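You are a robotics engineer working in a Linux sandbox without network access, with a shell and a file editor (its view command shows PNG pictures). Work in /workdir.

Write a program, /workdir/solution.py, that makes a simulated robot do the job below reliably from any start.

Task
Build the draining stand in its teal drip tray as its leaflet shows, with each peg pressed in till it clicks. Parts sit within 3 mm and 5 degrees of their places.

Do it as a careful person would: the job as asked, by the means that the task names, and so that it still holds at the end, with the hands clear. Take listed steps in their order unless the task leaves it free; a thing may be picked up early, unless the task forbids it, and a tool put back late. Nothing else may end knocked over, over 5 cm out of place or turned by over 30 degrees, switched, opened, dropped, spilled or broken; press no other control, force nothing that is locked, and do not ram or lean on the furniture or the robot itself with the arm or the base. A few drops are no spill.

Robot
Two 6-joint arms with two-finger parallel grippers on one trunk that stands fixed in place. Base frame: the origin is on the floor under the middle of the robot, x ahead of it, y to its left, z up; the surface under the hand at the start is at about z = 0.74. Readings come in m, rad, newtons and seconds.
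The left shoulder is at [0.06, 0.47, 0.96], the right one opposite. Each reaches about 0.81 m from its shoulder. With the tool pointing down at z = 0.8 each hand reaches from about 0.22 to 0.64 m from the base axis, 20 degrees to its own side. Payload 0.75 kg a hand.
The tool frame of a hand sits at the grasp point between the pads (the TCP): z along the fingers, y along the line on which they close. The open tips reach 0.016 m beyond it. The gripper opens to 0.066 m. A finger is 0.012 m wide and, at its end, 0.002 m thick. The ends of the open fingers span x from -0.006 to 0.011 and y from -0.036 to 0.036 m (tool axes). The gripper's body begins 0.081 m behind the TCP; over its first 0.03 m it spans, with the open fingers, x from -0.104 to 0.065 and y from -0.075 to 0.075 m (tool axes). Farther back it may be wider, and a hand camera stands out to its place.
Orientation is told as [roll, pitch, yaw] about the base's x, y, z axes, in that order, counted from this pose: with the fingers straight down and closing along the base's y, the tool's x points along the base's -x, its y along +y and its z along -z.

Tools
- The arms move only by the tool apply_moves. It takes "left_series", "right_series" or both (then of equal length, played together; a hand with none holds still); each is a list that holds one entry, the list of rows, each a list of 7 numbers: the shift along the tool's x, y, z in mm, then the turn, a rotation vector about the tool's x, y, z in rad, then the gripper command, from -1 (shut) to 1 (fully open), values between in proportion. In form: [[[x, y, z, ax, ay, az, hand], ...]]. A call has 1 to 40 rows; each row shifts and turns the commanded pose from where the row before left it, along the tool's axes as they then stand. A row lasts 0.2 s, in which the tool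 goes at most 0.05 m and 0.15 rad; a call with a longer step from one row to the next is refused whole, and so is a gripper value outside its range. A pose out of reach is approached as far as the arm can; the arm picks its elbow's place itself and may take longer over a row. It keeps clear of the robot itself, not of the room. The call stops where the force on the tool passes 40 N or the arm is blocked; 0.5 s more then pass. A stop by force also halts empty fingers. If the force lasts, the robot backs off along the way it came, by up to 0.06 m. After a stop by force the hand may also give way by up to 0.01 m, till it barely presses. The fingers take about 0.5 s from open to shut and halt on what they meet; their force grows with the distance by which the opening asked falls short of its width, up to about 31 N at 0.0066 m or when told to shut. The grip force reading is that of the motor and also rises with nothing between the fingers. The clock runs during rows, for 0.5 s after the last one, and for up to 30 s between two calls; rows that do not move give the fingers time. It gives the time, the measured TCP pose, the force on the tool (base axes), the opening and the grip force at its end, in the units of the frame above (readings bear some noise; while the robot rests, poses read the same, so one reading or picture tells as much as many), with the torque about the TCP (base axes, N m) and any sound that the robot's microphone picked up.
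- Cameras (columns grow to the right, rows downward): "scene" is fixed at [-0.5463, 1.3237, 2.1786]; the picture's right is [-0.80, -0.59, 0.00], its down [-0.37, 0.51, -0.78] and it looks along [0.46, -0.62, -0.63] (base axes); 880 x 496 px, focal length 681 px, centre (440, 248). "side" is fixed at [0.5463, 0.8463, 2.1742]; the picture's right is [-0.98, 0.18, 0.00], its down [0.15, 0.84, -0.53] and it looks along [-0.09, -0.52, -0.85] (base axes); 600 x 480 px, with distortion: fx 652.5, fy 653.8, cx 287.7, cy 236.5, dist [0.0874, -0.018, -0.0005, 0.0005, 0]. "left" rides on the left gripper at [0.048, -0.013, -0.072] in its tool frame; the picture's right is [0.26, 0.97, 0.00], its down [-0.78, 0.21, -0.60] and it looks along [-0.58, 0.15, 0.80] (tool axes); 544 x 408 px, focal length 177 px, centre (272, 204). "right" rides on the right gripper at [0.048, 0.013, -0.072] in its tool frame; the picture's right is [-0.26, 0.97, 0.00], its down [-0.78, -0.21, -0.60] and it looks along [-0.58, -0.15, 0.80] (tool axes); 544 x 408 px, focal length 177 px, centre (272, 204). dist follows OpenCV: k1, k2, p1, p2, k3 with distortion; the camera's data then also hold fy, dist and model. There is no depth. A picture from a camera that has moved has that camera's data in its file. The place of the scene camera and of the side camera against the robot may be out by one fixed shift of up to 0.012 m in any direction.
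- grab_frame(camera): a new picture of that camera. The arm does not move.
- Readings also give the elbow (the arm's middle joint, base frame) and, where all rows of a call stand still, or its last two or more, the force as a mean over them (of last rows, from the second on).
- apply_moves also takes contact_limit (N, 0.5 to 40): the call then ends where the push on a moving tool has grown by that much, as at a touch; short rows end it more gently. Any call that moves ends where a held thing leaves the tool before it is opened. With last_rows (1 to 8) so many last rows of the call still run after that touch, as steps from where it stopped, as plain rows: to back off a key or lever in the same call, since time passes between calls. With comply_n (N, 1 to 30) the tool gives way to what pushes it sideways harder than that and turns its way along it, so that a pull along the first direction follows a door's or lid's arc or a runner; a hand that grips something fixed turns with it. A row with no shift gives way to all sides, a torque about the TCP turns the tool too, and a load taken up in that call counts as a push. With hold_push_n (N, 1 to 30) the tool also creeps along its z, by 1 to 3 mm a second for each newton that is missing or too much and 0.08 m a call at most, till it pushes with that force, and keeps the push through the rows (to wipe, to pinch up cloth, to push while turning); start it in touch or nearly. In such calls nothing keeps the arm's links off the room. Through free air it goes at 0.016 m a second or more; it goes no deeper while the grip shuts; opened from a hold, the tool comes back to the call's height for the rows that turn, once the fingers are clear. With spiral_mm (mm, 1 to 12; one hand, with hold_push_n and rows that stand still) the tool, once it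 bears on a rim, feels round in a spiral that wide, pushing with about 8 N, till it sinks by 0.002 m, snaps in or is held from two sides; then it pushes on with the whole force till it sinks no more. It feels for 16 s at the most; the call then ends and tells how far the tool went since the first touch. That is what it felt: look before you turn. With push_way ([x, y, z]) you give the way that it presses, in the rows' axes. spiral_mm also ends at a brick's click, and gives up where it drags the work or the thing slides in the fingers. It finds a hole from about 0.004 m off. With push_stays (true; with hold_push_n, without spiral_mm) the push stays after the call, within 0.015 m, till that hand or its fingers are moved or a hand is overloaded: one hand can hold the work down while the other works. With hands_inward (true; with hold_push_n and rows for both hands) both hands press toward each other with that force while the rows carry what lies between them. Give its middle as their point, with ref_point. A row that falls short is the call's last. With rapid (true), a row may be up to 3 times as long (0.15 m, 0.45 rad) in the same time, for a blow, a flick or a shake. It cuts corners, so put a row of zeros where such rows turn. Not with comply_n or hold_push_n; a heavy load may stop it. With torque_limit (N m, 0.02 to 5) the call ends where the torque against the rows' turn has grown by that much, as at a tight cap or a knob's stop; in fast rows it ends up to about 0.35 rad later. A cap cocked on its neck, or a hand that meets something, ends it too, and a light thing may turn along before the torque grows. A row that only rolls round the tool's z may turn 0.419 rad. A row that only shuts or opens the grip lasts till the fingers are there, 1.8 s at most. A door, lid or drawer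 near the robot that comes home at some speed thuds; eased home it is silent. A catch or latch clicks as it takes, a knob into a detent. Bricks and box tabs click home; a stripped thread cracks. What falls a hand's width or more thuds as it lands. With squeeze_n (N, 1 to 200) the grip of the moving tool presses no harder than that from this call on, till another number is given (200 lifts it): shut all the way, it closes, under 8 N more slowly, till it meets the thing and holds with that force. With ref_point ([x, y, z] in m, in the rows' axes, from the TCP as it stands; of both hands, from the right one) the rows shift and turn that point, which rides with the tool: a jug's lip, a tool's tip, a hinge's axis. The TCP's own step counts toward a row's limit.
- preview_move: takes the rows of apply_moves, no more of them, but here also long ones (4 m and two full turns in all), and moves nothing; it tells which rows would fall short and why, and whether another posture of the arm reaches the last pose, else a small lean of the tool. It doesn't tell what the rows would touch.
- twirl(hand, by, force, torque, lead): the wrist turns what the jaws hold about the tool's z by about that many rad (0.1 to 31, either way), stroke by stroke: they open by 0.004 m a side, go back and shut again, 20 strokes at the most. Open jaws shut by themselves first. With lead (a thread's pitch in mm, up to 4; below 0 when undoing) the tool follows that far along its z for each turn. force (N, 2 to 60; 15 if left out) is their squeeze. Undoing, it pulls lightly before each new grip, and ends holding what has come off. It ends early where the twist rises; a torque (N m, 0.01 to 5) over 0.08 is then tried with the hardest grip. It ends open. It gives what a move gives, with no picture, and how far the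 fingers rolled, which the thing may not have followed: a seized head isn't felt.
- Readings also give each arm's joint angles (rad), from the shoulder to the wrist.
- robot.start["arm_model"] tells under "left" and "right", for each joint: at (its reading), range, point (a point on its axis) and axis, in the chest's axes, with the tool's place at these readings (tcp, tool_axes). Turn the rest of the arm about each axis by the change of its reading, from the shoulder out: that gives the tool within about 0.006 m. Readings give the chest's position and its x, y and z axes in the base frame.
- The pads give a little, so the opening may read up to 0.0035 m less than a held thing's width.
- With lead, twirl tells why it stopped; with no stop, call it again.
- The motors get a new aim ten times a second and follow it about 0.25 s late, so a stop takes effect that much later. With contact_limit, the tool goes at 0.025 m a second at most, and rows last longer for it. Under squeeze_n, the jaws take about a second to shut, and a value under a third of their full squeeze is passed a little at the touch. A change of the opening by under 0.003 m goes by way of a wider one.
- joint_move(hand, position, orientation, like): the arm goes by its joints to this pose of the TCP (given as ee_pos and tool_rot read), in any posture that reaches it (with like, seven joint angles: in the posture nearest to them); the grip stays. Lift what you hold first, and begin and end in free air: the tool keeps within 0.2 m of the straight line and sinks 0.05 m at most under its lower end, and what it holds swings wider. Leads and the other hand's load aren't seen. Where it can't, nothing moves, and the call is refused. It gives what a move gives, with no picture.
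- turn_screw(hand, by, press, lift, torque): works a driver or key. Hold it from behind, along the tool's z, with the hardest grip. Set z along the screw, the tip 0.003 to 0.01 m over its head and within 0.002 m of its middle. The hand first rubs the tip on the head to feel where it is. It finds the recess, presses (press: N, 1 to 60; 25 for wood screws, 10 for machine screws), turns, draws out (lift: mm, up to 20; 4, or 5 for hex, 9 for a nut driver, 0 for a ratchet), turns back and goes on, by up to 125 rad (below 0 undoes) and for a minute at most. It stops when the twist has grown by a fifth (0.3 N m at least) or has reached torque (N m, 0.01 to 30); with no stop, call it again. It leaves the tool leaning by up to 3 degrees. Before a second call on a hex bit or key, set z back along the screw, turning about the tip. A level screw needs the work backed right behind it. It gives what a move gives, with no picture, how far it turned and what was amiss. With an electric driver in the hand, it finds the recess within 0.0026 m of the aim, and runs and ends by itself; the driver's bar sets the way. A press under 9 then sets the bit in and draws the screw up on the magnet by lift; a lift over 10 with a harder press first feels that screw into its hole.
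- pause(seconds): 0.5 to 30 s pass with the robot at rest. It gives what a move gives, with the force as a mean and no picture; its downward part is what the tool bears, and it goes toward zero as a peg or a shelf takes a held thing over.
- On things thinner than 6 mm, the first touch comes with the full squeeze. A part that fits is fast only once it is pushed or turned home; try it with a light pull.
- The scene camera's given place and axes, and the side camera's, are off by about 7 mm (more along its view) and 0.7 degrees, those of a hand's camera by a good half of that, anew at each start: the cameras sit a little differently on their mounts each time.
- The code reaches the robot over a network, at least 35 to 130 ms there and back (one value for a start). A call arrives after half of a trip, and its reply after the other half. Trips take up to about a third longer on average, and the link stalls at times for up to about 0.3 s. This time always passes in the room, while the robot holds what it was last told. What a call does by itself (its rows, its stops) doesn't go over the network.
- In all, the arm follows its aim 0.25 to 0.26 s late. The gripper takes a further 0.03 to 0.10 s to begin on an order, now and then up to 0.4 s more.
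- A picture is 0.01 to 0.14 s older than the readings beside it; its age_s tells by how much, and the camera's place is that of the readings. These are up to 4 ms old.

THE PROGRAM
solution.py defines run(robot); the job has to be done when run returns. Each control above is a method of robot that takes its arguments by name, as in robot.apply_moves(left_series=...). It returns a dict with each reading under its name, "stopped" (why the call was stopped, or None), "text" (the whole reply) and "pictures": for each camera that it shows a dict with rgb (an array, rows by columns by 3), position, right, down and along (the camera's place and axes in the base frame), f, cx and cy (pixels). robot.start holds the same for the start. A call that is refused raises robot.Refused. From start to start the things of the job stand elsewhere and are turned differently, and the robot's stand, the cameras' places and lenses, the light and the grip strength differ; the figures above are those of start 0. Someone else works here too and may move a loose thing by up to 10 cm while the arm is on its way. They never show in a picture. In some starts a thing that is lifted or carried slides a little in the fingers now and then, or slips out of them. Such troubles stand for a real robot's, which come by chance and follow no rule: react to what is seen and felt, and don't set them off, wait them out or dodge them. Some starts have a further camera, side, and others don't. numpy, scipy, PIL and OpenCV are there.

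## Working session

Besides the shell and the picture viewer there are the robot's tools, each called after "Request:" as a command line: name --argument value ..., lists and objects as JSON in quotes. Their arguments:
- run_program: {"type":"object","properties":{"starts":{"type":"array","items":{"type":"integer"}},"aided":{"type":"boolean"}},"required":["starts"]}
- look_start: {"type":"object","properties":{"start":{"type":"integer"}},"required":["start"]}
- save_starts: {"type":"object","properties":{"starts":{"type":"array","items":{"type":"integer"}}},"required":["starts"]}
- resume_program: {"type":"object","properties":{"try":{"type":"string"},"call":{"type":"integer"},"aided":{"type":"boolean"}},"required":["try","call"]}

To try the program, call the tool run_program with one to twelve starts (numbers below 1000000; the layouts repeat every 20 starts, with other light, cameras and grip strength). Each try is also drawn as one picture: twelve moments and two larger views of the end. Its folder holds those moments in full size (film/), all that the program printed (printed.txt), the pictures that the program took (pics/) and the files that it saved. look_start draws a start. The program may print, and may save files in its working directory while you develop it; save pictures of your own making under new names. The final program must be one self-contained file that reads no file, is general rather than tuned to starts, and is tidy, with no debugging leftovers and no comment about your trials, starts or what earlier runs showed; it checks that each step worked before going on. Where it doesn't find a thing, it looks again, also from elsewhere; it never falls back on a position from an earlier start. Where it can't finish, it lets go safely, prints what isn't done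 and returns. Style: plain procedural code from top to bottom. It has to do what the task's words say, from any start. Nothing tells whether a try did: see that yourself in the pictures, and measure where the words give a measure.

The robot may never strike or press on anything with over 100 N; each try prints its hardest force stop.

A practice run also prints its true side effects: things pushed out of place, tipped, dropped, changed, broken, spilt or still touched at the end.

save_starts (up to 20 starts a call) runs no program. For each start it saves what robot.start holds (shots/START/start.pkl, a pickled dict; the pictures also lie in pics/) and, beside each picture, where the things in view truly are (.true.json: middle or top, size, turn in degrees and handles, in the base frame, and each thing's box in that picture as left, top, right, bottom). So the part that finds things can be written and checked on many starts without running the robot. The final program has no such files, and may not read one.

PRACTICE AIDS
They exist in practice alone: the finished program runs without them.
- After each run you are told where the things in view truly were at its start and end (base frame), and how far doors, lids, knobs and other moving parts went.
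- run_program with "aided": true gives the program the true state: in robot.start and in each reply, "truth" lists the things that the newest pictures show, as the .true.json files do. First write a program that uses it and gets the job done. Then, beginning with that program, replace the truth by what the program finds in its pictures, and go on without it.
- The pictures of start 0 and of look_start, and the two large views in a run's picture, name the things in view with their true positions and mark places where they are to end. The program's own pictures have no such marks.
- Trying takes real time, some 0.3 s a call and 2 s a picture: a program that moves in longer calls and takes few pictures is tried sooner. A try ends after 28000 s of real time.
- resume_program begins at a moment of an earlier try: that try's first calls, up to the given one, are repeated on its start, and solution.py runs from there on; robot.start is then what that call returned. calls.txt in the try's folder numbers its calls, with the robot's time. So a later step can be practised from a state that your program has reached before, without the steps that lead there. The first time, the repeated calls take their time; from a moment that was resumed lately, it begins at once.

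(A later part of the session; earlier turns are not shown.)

View /workdir/v/a.png

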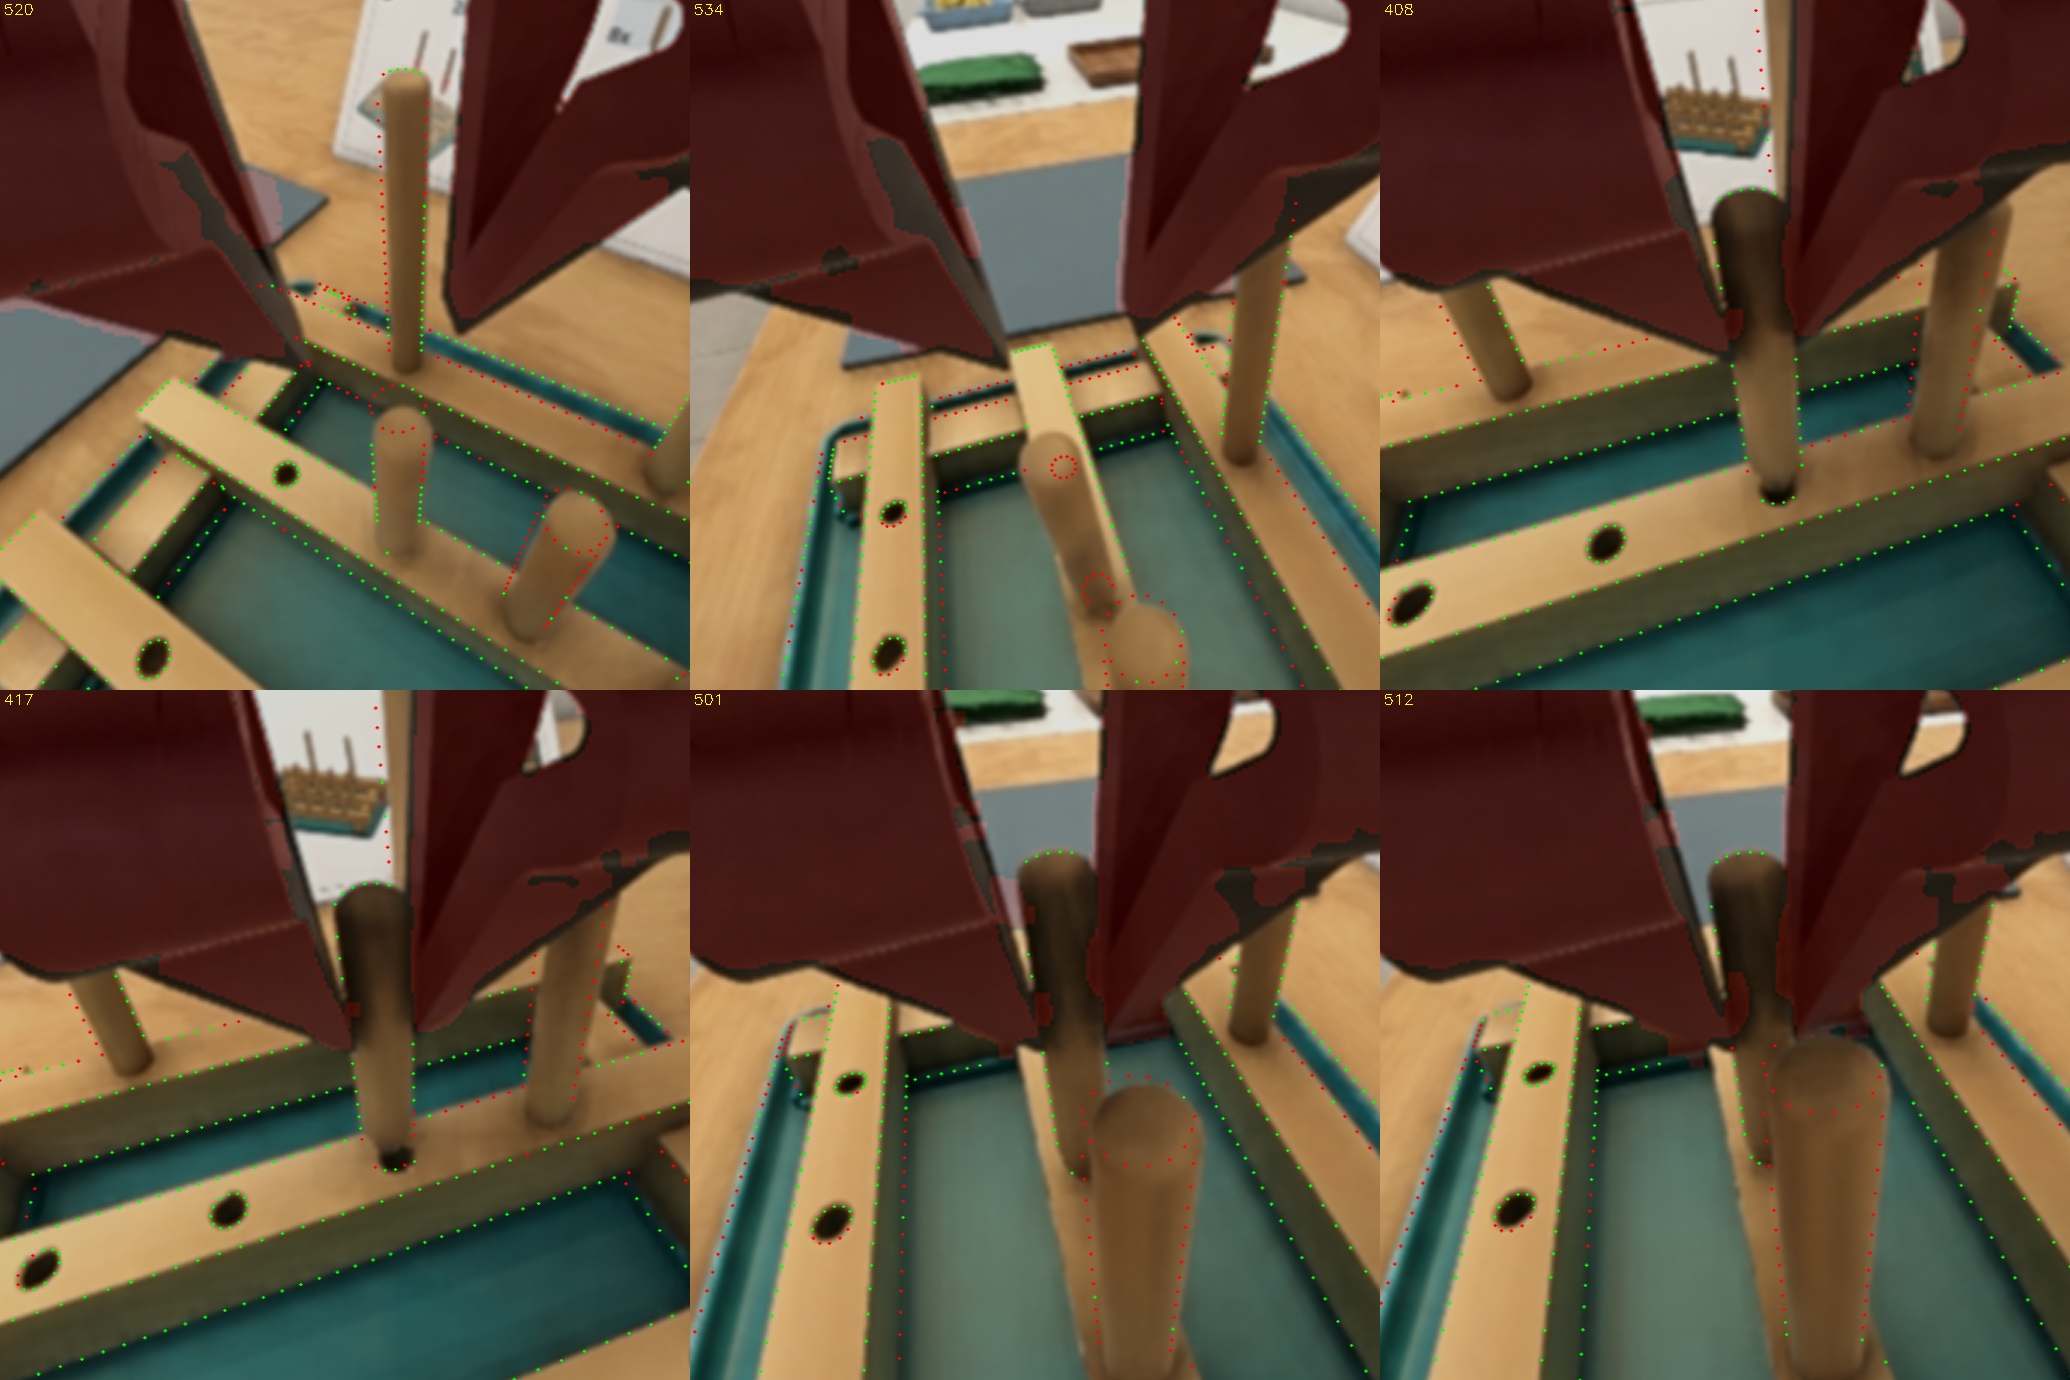

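```bash
cd /workdir && wc -l src/*.py && cat build.sh && cat src/p1_geometry.py src/p2_motion.py
```

```text
  212 src/p1_geometry.py
  303 src/p2_motion.py
  308 src/p3_vision.py
   91 src/p4_finding.py
  180 src/p5_parts.py
   87 src/p65_stand.py
  110 src/p6_looking.py
  153 src/p7_grips.py
  274 src/p8_handling.py
  210 src/p9_job.py
 1928 total
#!/bin/bash
# build.sh [experiment file [run call]]: development build with recording; with run+call the state after that call is embedded
cd /workdir; cat src/p*.py $1 rec.py > solution.py
python3 - $2 $3 <<'PY'
import sys,pickle,base64
st=None
if len(sys.argv)>2:
    L=pickle.load(open(f'/workdir/runs/{sys.argv[1]}/log.pkl','rb'));st=base64.b64encode(L[int(sys.argv[2])+1][1]['blob']).decode()
open('/workdir/solution.py','a').write('STATE = %r\n'%st)
PY
python3 -c "import ast;ast.parse(open('solution.py').read())"; wc -l solution.py
"""Builds the draining stand in its drip tray: bearers, plate rails, cup rail, long pegs, short pegs.

Both arms first measure their own errors on the tray's outline. Every part is then found by fitting
its edges in the hand cameras' pictures, looked at again before it is gripped and before it is set
down, and checked in its place afterwards. Lengths are in metres, poses are 4 x 4 matrices.
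"""
from itertools import permutations

import cv2
import numpy as np
from scipy.spatial import cKDTree
from scipy.spatial.transform import Rotation

HANDS = ('left', 'right')
TABLE = 0.74
MAT = 0.008
WIDTH = 0.020
NOTCH = 0.021
TRAY_SIZE = np.array([0.290, 0.210, 0.014])
TRAY_CORNER = 0.012
TRAY_WALL = np.array([(-0.0003, 0.0135), (0.0, 0.0122), (-0.0022, 0.004)])
TRAY_FLOOR = 0.0045
FENCE_TOP = 0.0124
POCKET_HALF = np.array([0.0132, 0.0932, 0])
POCKETS = (-0.105, 0.105)
LANES = (-0.062, 0.0, 0.062)
HOLE_RADIUS = 0.0045
BARS = {
    'bearer': dict(length=0.180, height=0.028, notches=LANES, depth=0.008, notched=1, holes=()),
    'plate rail': dict(length=0.266, height=0.026, notches=POCKETS, depth=0.007, notched=-1,
                       holes=(-0.066, -0.022, 0.022, 0.066)),
    'cup rail': dict(length=0.266, height=0.026, notches=POCKETS, depth=0.007, notched=-1,
                     holes=(-0.050, 0.050)),
}
PEGS = {'long peg': 0.137, 'short peg': 0.087}
PEG_RADIUS = 0.0065
ROUNDING = 0.002
TENON = 0.012
TENON_RADIUS = 0.004
PEG_FOOT = TABLE + 0.010
DOWN = np.diag([-1.0, 1.0, -1.0])
UP = np.array([0.0, 0.0, 1.0])

ARMS = {}
WORLD = {}


# ---------------------------------------------------------------- poses (single or stacked)

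def pose(position=(0, 0, 0), turn=np.eye(3)):
    T = np.zeros(np.broadcast_shapes(np.shape(position)[:-1], turn.shape[:-2]) + (4, 4))
    T[..., :3, :3], T[..., :3, 3], T[..., 3, 3] = turn, position, 1
    return T


def spin(axis, angles):
    """Rotations about the x, y or z axis (0, 1 or 2)."""
    i, j = (axis + 1) % 3, (axis + 2) % 3
    R = np.zeros(np.shape(angles) + (3, 3))
    R[..., axis, axis], R[..., i, i], R[..., j, j] = 1, np.cos(angles), np.cos(angles)
    R[..., j, i], R[..., i, j] = np.sin(angles), -np.sin(angles)
    return R


def rotation(vector):
    return Rotation.from_rotvec(vector).as_matrix()


def rotation_vector(R):
    return Rotation.from_matrix(R).as_rotvec()


def inverse(T):
    back = np.swapaxes(T[..., :3, :3], -1, -2)
    return pose(-(back @ T[..., :3, 3:])[..., 0], back)


def difference(A, B):
    """Shift and turn that lead from A to B, in A's axes."""
    D = inverse(A) @ B
    return np.concatenate([D[..., :3, 3], rotation_vector(D[..., :3, :3])], -1)


def moved(T, step):
    step = np.array(step, float)
    return T @ pose(step[..., :3], rotation(step[..., 3:]))


def shifted(T, shift):
    return pose(shift) @ T


def carry(T, points):
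    offset = T[..., :3, 3] if T.ndim == 2 else T[..., None, :3, 3]
    return np.asarray(points) @ np.swapaxes(T[..., :3, :3], -1, -2) + offset


def size(v):
    return np.linalg.norm(v, axis=-1)


def unit(v):
    return v / np.maximum(size(v), 1e-12)[..., None]


def heading(T):
    return np.arctan2(T[1, 0], T[0, 0])


def flat_pose(x, y, z, yaw):
    return pose((x, y, z), spin(2, yaw))


# ---------------------------------------------------------------- arms

JOINT_AXES = (2, 1, 1, 0, 1, 0)
TOOL_IN_WRIST = spin(1, np.pi / 2)
EASY_RANGE = np.array([(-1.5, 1.5), (-2.6, -0.2), (0.36, 2.5), (-2.2, 2.2), (0.3, 1.85), (-2.95, 2.95)])
NO_ERRORS = np.zeros(17)
DEAD_BAND = (0.005, 0.0016, 0.0075, 0.003, 0.004, 0.006)
STIFFNESS = np.array([43, 265, 227, 10.4, 37, 10.4])


def new_arm(start, hand):
    """An arm's record. Its angles count from the arm stretched out ahead. 'errors' holds what the
    readings miss: the base's shift and turn, five joint offsets and the camera's shift and turn."""
    model, picture = start['arm_model'][hand], start['pictures'][hand]
    live = size(np.array(model['axis'])) > 0.5
    points = np.array(model['point'])[live]
    upper, fore, palm = size(np.diff([points[1], points[2], points[4], model['tcp']], axis=0))
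    arm = dict(hand=hand, shoulder=points[1] + start['chest position'], lengths=(0, upper, fore, 0, 0, palm),
               errors=NO_ERRORS, grip=1.0, load=None, live=live, lens=lens_of(picture),
               mount=inverse(read_pose(start, hand)) @ camera_pose(picture),
               band=np.array(DEAD_BAND), doubt=np.tile(np.diag([0.005, 0.002]) ** 2, (6, 1, 1)))
    q = joints_for(arm, pose(np.add(model['tcp'], start['chest position']), np.array(model['tool_axes']).T))
    arm['signs'] = np.sign((np.array(model['axis'])[live] * chain(arm, q)[1]).sum(1))
    arm['zeros'] = q - arm['signs'] * np.array(model['at'])[live]
    take_reading(arm, start)
    arm['aim'] = arm['q'] + lag(arm, arm['q'])[0]
    return arm


def read_pose(reply, hand):
    return pose(reply[hand + '_ee_pos'], Rotation.from_euler('xyz', reply[hand + '_tool_rot']).as_matrix() @ DOWN)


def camera_pose(picture):
    axes = np.array([picture[key] for key in ('right', 'down', 'along')]).T
    return pose(picture['position'], rotation(rotation_vector(axes)))


def lens_of(picture):
    return dict(shape=picture['rgb'].shape[:2], f=picture['f'], centre=np.array([picture['cx'], picture['cy']]) - 0.5)


def take_reading(arm, reply):
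    """The joints' angles from the tool's pose, steadied by the coarser angles that are read directly."""
    hand = arm['hand']
    q = joints_for(arm, read_pose(reply, hand), NO_ERRORS)
    counted = arm['signs'] * np.array(reply[hand + '_joint angles'])[arm['live']] + arm['zeros']
    weighted = jacobian(arm, q) * np.repeat([12.0, 2.0], 3)[:, None]
    q = q + np.linalg.solve(weighted.T @ weighted + np.eye(6), np.clip(counted - q, -0.01, 0.01))
    arm.update(q=q, opening=reply[hand + '_grip_width'], force=np.array(reply[hand + '_force']))


def chain(arm, q, errors=None):
    """The tool's pose at joint readings q, with each joint's axis and a point on it."""
    errors = arm['errors'] if errors is None else errors
    q = q + np.r_[0, errors[6:11]]
    R = np.broadcast_to(rotation(errors[3:6]), q.shape[:-1] + (3, 3))
    point = np.broadcast_to(arm['shoulder'] + errors[:3], q.shape[:-1] + (3,))
    axes, points = [], []
    for i, axis in enumerate(JOINT_AXES):
        axes.append(R[..., axis])
        points.append(point)
        R = R @ spin(axis, q[..., i])
        point = point + arm['lengths'][i] * R[..., 0]
    return pose(point, R @ TOOL_IN_WRIST), np.stack(axes, -2), np.stack(points, -2)


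def tool_pose(arm, q=None, errors=None):
    return chain(arm, arm['q'] if q is None else q, errors)[0]


def jacobian(arm, q, point=(0, 0, 0)):
    """How each joint shifts a point of the tool and turns the tool, in the base's axes."""
    tool, axes, pivots = chain(arm, q)
    return np.c_[np.cross(axes, carry(tool, point) - pivots), axes].T


def eye_in_tool(arm, errors=None):
    return moved(arm['mount'], (arm['errors'] if errors is None else errors)[11:])


def joints_for(arm, goal, errors=None):
    """The joint readings, elbow up and wrist bent, that put the tool at the goal if it is in reach."""
    errors = arm['errors'] if errors is None else errors
    _, upper, fore, _, _, palm = arm['lengths']
    goal = inverse(pose(arm['shoulder'] + errors[:3], rotation(errors[3:6]))) @ goal
    x, y, z = np.moveaxis(goal[..., :3, 3] - palm * goal[..., :3, 2], -1, 0)
    waist = np.arctan2(y, x)
    elbow = np.arccos(np.clip((x * x + y * y + z * z - upper ** 2 - fore ** 2) / (2 * upper * fore), -1, 1))
    shoulder = -np.arctan2(z, np.hypot(x, y)) - np.arctan2(fore * np.sin(elbow), upper + fore * np.cos(elbow))
    W = spin(1, -shoulder - elbow) @ spin(2, -waist) @ goal[..., :3, :3] @ TOOL_IN_WRIST.T
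    wrist = (np.arctan2(W[..., 1, 0], -W[..., 2, 0]), np.arccos(np.clip(W[..., 0, 0], -1, 1)),
             np.arctan2(W[..., 0, 1], W[..., 0, 2]))
    return np.stack([waist, shoulder, elbow, *wrist], -1) - np.r_[0, errors[6:11]]


def room(q):
    """How far the joints are from the ends of their easy range; below zero outside it."""
    return np.minimum(q - EASY_RANGE[:, 0], EASY_RANGE[:, 1] - q).min(-1)


# ---------------------------------------------------------------- keeping clear

def finger_points():
    """Points on the surface of the finger at +y, with its inner face at y = 0."""
    points = []
    for z, near, far, thick in FINGER_CUTS:
        across = np.linspace(near, far, 2 + int((far - near) / 0.011))
        points += [(x, thick, z) for x in across] + [(x, y, z) for x in (near, far) for y in (0, thick / 2)]
    return np.c_[points, np.zeros(len(points))]


FINGER_CUTS = np.array([(16, -4, 9, 3), (8, -6, 11, 5), (0, -8, 12, 10), (-10, -11, 14.5, 14.5),
                        (-20, -16, 16, 20), (-30, -19, 19, 23), (-40, -23, 23, 26.5), (-50, -26, 28, 27),
                        (-60, -22, 22, 30), (-70, -21, 21, 30)]) / 1000
FINGER = finger_points()
FINGER_BALLS = np.array([(2.5, 2, 10, 9), (1, 6, -5, 14), (0, 11, -25, 21), (0, 14, -50, 28)]) / 1000
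PALM = np.array([(x, y, -85, 20) for x in (-22, 9) for y in range(-63, 64, 21)]
                + [(47, y, -82, 21) for y in (-13, 13)]
                + [(x, y, -107, 25) for x in (-50, -72, -94) for y in (-14, 14)]
                + [(0, 0, z, 45) for z in (-125, -160, -200)]) / 1000
WIDEST = 0.066
AMPLE = 0.04


def hand_balls(opening, finger=FINGER):
    """The hand as balls (x, y, z, radius) in its own axes."""
    finger = finger + (0, opening / 2, 0, 0)
    return np.vstack([finger, finger * (1, -1, 1, 1), PALM])


def load_balls(kind, hold):
    """A held part as balls along its length."""
    low, high = SHAPES[kind]['bounds']
    axis = np.eye(3)[np.argmax(high - low)]
    radius = PEG_RADIUS if kind in PEGS else 0.016
    line = (low + high) / 2 + np.linspace(-1, 1, 17)[:, None] * axis * ((high - low).max() / 2 - radius / 2)
    return np.c_[carry(hold, line), np.full(len(line), radius)]


def arm_balls(arm, q, balls):
    """Centres and radii of the given balls of the hand and of balls along the arm."""
    tool, _, pivots = chain(arm, q)
    share = np.linspace(0.2, 1, 5)[:, None]
    links = [pivots[..., i:i + 1, :] * (1 - share) + pivots[..., i + 1:i + 2, :] * share for i in (1, 2)]
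    return np.concatenate([carry(tool, balls[:, :3]), *links], -2), np.r_[balls[:, 3], np.full(10, 0.05)]


def ball_gaps(centres, radii, other_centres, other_radii):
    squares = ((centres ** 2).sum(-1)[..., :, None] + (other_centres ** 2).sum(-1)[..., None, :]
               - 2 * centres @ np.swapaxes(other_centres, -1, -2))
    return (np.sqrt(np.maximum(squares, 0)) - radii[:, None] - other_radii).min((-1, -2))


def box_gaps(thing, points):
    points, gaps = carry(inverse(thing['pose']), points), np.inf
    for low, high in SHAPES[thing['kind']]['solids']:
        beyond = np.abs(points - (low + high) / 2) - (high - low) / 2
        gaps = np.minimum(gaps, size(np.maximum(beyond, 0)) + np.minimum(beyond.max(-1), 0))
    return gaps


def corners(thing):
    low, high = SHAPES[thing['kind']]['bounds']
    return carry(thing['pose'], np.where(np.indices((2, 2, 2)).reshape(3, -1).T, high, low))


def room_gaps(tools, balls, things):
    """For each pose of the tool, the least distance of its balls from the table and the things."""
    centres, radii = carry(tools, balls[:, :3]), balls[:, 3]
    low, high = (centres - radii[:, None]).min(1), (centres + radii[:, None]).max(1)
    gaps = np.minimum((centres[..., 2] - radii - MAT * (radii > 0.018)).min(1) - TABLE, AMPLE)
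    for thing in things:
        box = corners(thing)
        near = ((low < box.max(0) + AMPLE) & (high > box.min(0) - AMPLE)).all(1)
        if near.any():
            gaps[near] = np.minimum(gaps[near], (box_gaps(thing, centres[near]) - radii).min(1))
    return gaps


def partner(arm):
    return ARMS[HANDS[1 - HANDS.index(arm['hand'])]]


def things_but(*excepted):
    return [thing for thing in WORLD['things'] if not any(thing is other for other in excepted)]


def clearance(arm, q):
    """For each posture, the least distance of the arm and its load from all else."""
    load = [load_balls(arm['load']['kind'], arm['hold'])] if arm['load'] else []
    gaps = room_gaps(tool_pose(arm, q), np.vstack([hand_balls(arm['opening']), *load]), things_but(arm['load']))
    other = partner(arm)
    own = arm_balls(arm, q, np.vstack([hand_balls(arm['opening'], FINGER_BALLS), *load]))
    between = ball_gaps(*own, *arm_balls(other, other['q'], hand_balls(other['opening'], FINGER_BALLS)))
    behind_elbow = 0.11 + (arm['lengths'][1] * np.cos(q[:, 1]) + 0.06 * np.sin(q[:, 1])) * np.abs(np.sin(q[:, 0]))
    return np.min([gaps, between, behind_elbow], 0)


def joint_line(start, goal):
    return np.linspace(start, goal, 2 + int(np.abs(goal - start).max() / 0.025))


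def find_route(arm, goal):
    """The shortest of many routes by the joints that keeps clear, as its corners; or None."""
    start, chance = arm['q'], WORLD['chance']
    ends = np.array([start, goal])
    end_gaps, end_places = clearance(arm, ends), tool_pose(arm, ends)[:, :3, 3]
    raised = [ends - (0, rise, -rise * bend, 0, 0, 0) for rise in (0.1, 0.2, 0.35, 0.5) for bend in (0.0, 0.7)]
    routes = [[]] + [[via[0]] for via in raised] + [[via[1]] for via in raised] + raised
    for count in (1, 2):
        shares = np.sort(chance.uniform(0, 1, (120, count, 1)), axis=1)
        routes += list(start + shares * (goal - start) + chance.normal(
            (0, -0.3, 0.2, 0, 0, 0), (0.2, 0.2, 0.3, 0.3, 0.3, 0.5), (120, count, 6)))
    routes = [np.array([start, *vias, goal]) for vias in routes if all(room(via) > -0.02 for via in vias)]
    for route in sorted(routes, key=lambda r: size(np.diff(r, axis=0) * (1, 1, 0.7, 0.3, 0.3, 0.2)).sum()):
        path = np.vstack([joint_line(a, b) for a, b in zip(route, route[1:])])
        away = size(tool_pose(arm, path)[:, None, :3, 3] - end_places)
        needed = np.minimum((end_gaps - 0.004 + 0.15 * away).min(1), 0.028)
        if all((clearance(arm, path[part]) > needed[part]).all() for part in (slice(2, None, 5), slice(None))):
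            return route
    return None


# ---------------------------------------------------------------- moving

class Trouble(Exception):
    """A step did not work and has to be begun anew."""


RISE = 0.05
STRIDE = 0.003
SCATTER = np.array([0.0012, 0.0025, 0.005, 0.003, 0.004, 0.003])


def lag(arm, q):
    """The joints' sag under the arm's weight, and the half width of their friction's dead band."""
    _, upper, fore, _, _, palm = arm['lengths']
    tool = tool_pose(arm, q)
    upper, fore = upper * np.cos(q[..., 1]), fore * np.cos(q[..., 1] + q[..., 2])
    palm = palm * (tool[..., 0, 2] * np.cos(q[..., 0]) + tool[..., 1, 2] * np.sin(q[..., 0]))
    sag, band = np.zeros(q.shape), np.zeros(q.shape) + arm['band']
    sag[..., 1], sag[..., 2] = -0.055 * upper - 0.028 * fore - 0.020 * palm, -0.035 * fore
    band[..., 1] += 0.03 * (upper + 0.6 * fore + 0.3 * palm)
    return sag, band


def send(arm, steps):
    """Plays steps of the tool (shifts and turns), takes the readings and listens for a click."""
    rows = np.c_[steps * (1000, 1000, 1000, 1, 1, 1), np.full(len(steps), arm['grip'])]
    reply = WORLD['robot'].apply_moves(**{arm['hand'] + '_series': [rows.tolist()]})
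    WORLD['click'] |= any(sound in reply.get('heard', '') for sound in ('snap', 'click'))
    for each in ARMS.values():
        take_reading(each, reply)
        if each['load']:
            each['load']['pose'] = tool_pose(each) @ each['hold']
    hindrance = reply['stopped'] or next((key for key in reply if 'out of reach' in key), None)
    if hindrance:
        arm['aim'] = arm['q'].copy()
        arm['doubt'][:, 0, 0] += 0.008 ** 2
        raise Trouble('the %s arm was stopped: %s' % (arm['hand'], hindrance))


def lose(part):
    WORLD['things'] = things_but(part)
    WORLD['lost'].append(part)
    part.pop('slot', None)
    part.pop('sunk', None)


def feel_loads():
    for arm in ARMS.values():
        if arm['load'] and arm['opening'] < arm['width'] - 0.007:
            part, arm['load'] = arm['load'], None
            lose(part)
            raise Trouble('the %s has slipped out of the fingers' % part['kind'])


def play(arm, aims):
    """Sends the motors through a series of aims, one to a row."""
    poses = tool_pose(arm, np.vstack([arm['aim'], aims]), NO_ERRORS)
    steps = difference(poses[:-1], poses[1:])
    parts = np.ceil(np.maximum(size(steps[:, :3]) / 0.049, size(steps[:, 3:]) / 0.149) + 1e-9).astype(int)
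    steps = np.repeat(steps / parts[:, None], parts, axis=0)
    for first in range(0, len(steps), 40):
        send(arm, steps[first:first + 40])
    arm['aim'] = aims[-1].copy()
    feel_loads()


def follow(arm, path, pace):
    """Leads the arm along a path of postures with its aim ahead by the dead band, and ends with the aim in the
    band's middle, where the joints do not creep. pace is the longest step. Tells which way each joint went last."""
    steps = difference(tool_pose(arm, path[:-1]), tool_pose(arm, path[1:]))
    gone = np.r_[0, np.cumsum(np.maximum(size(steps[:, :3]), 0.3 * size(steps[:, 3:])) + 1e-9)]
    count = 2 + int(np.ceil(gone[-1] / pace))
    ease = np.cumsum(np.minimum(np.minimum(np.arange(count) + 1, count - np.arange(count)), 3))
    shares = np.r_[0, ease / ease[-1], 1, 1, 1]
    stations = np.array([np.interp(shares * gone[-1], gone, joint) for joint in path.T]).T
    ways, turned_at = [np.zeros(6)], path[0]
    for i, station in enumerate(stations[:-1]):
        ahead = stations[min(i + 2, count)] - turned_at
        ways.append(np.where(np.abs(ahead) > SCATTER / 2, np.sign(ahead), ways[-1]))
        turned_at = np.where((station - turned_at) * ways[-1] > 0, station, turned_at)
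    sag, band = lag(arm, stations)
    play(arm, stations + sag + band * (ways[1:] + ways[:1]))
    return ways[-1]


def move(arm, path, pace):
    """Follows a path through free air, and learns each joint's sag and dead band from how far it missed."""
    ways = follow(arm, path, pace)
    far = np.abs(path - path[0]).max()
    for joint in np.flatnonzero(ways):
        doubt = arm['doubt'][joint] + np.diag([0.0004 + min(0.01 * far, 0.004), min(0.002 * far, 0.0005)]) ** 2
        effect = np.array([1, ways[joint]])
        gain = doubt @ effect / (effect @ doubt @ effect + SCATTER[joint] ** 2)
        sag, band = gain * (path[-1, joint] - arm['q'][joint])
        arm['aim'][joint] -= sag
        arm['band'][joint] += band
        arm['doubt'][joint] = doubt - np.outer(gain, effect @ doubt)


def travel(arm, goal):
    route = find_route(arm, goal)
    if route is None:
        raise Trouble('the %s arm has no clear route' % arm['hand'])
    for corner in route[1:]:
        move(arm, joint_line(arm['q'], corner), 0.03 if arm['load'] else 0.04)


def straight(arm, goal):
    """The postures on the tool's straight way to the goal."""
    start = tool_pose(arm)
    way = difference(start, goal)
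    path = joints_for(arm, moved(start, np.linspace(0, 1, 2 + int(size(way) / 0.012))[:, None] * way))
    if room(path).min() < min(-0.1, room(path[0]) - 0.02) or np.abs(np.diff(path, axis=0)).max() > 0.3:
        raise Trouble('the way is beyond the %s arm' % arm['hand'])
    return path


def glide(arm, goal, pace=0.008):
    move(arm, straight(arm, goal), pace)


def set_grip(arm, opening):
    arm['grip'] = float(np.clip(2 * opening / WIDEST - 1, -1, 1))
    send(arm, np.zeros((4, 6)))


def bearing(arm):
    """The upward force on the tool, without the share that comes with the elbow's friction."""
    return arm['force'][2] - 0.15 * arm['force'][:2] @ (np.cos(arm['q'][0]), np.sin(arm['q'][0]))


def lower(arm, goal, point, swing):
    """Lowers a point of the tool toward its goal till it bears on something, and tells how high it then stands.
    The wrist steers and wiggles it: by swing[0] and swing[1] along the goal's x and y, by swing[2] about the upright."""
    rows = np.arange(1, 15)[:, None]
    fade = np.minimum(np.minimum(rows, len(rows) - rows) / 2, 1)
    aim, shortfall = None, -0.001
    for _ in range(30):
        now, J = tool_pose(arm) @ point, jacobian(arm, arm['q'], point[:3, 3])
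        way = np.kron(np.eye(2), now[:3, :3]) @ difference(now, goal)
        if shortfall > 0.004 and bearing(arm) > 2 or shortfall > 0.008 or way[2] > 0.004:
            break
        wrist = np.vstack([np.zeros((3, 3)), np.linalg.inv(J[(0, 1, 5), 3:])])
        down, band = np.linalg.solve(J, (0, 0, -STRIDE, 0, 0, 0)), lag(arm, arm['q'])[1]
        if aim is None:
            aim = arm['aim'] + band * np.clip(down / 0.002, -1, 1) * (np.arange(6) < 3)
        step = down + 0.6 * wrist @ np.clip(way[[0, 1, 5]], (-0.003, -0.003, -0.02), (0.003, 0.003, 0.02))
        phases = 2 * np.pi * (rows / (7.0, 5.3, 9.1) + WORLD['chance'].uniform(size=3))
        swings = np.sin(phases) * fade * swing @ (wrist @ spin(2, heading(goal))).T
        lead = band * np.clip(np.gradient(swings, axis=0) / 0.003, -1, 1) * (rows < len(rows))
        play(arm, aim + step * np.minimum(rows / (len(rows) - 2), 1) + swings + lead)
        aim = arm['aim']
        shortfall = max(0, 0.8 * shortfall + STRIDE - (now - tool_pose(arm) @ point)[2, 3])
    return -way[2]


def push(arm, posture, point, force):
    """Sets the motors so that, at this posture, a point of the tool bears on what it touches with the force."""
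    sag, band = lag(arm, posture)
    aim = posture + sag + band * (np.arange(6) == 1) + force @ jacobian(arm, posture, point)[:3] / STIFFNESS
    play(arm, np.vstack([(arm['aim'] + aim) / 2, np.tile(aim, (4, 1))]))


def ease_off(arm):
    play(arm, np.tile(arm['q'] + lag(arm, arm['q'])[0], (3, 1)))


def back_off(arm):
    """Takes the hand out of close quarters by the clearest of a few straight ways."""
    tool, ways = tool_pose(arm), []
    inward = unit((arm['shoulder'] - tool[:3, 3]) * (1, 1, 0))
    for way in (UP, -tool[:3, 2], unit(UP - tool[:3, 2]), unit(2 * UP + inward), inward):
        path = joints_for(arm, shifted(tool, np.linspace(0, RISE, 11)[:, None] * way))
        if room(path).min() > min(-0.1, room(path[0]) - 0.02) and np.abs(np.diff(path, axis=0)).max() < 0.3:
            gaps = clearance(arm, path)
            ways.append((gaps.mean() + 4 * gaps[1:].min() + 0.004 * (way is UP), path))
    if ways and clearance(arm, arm['q'][None])[0] < 0.015:
        move(arm, max(ways, key=lambda way: way[0])[1], 0.008)
```

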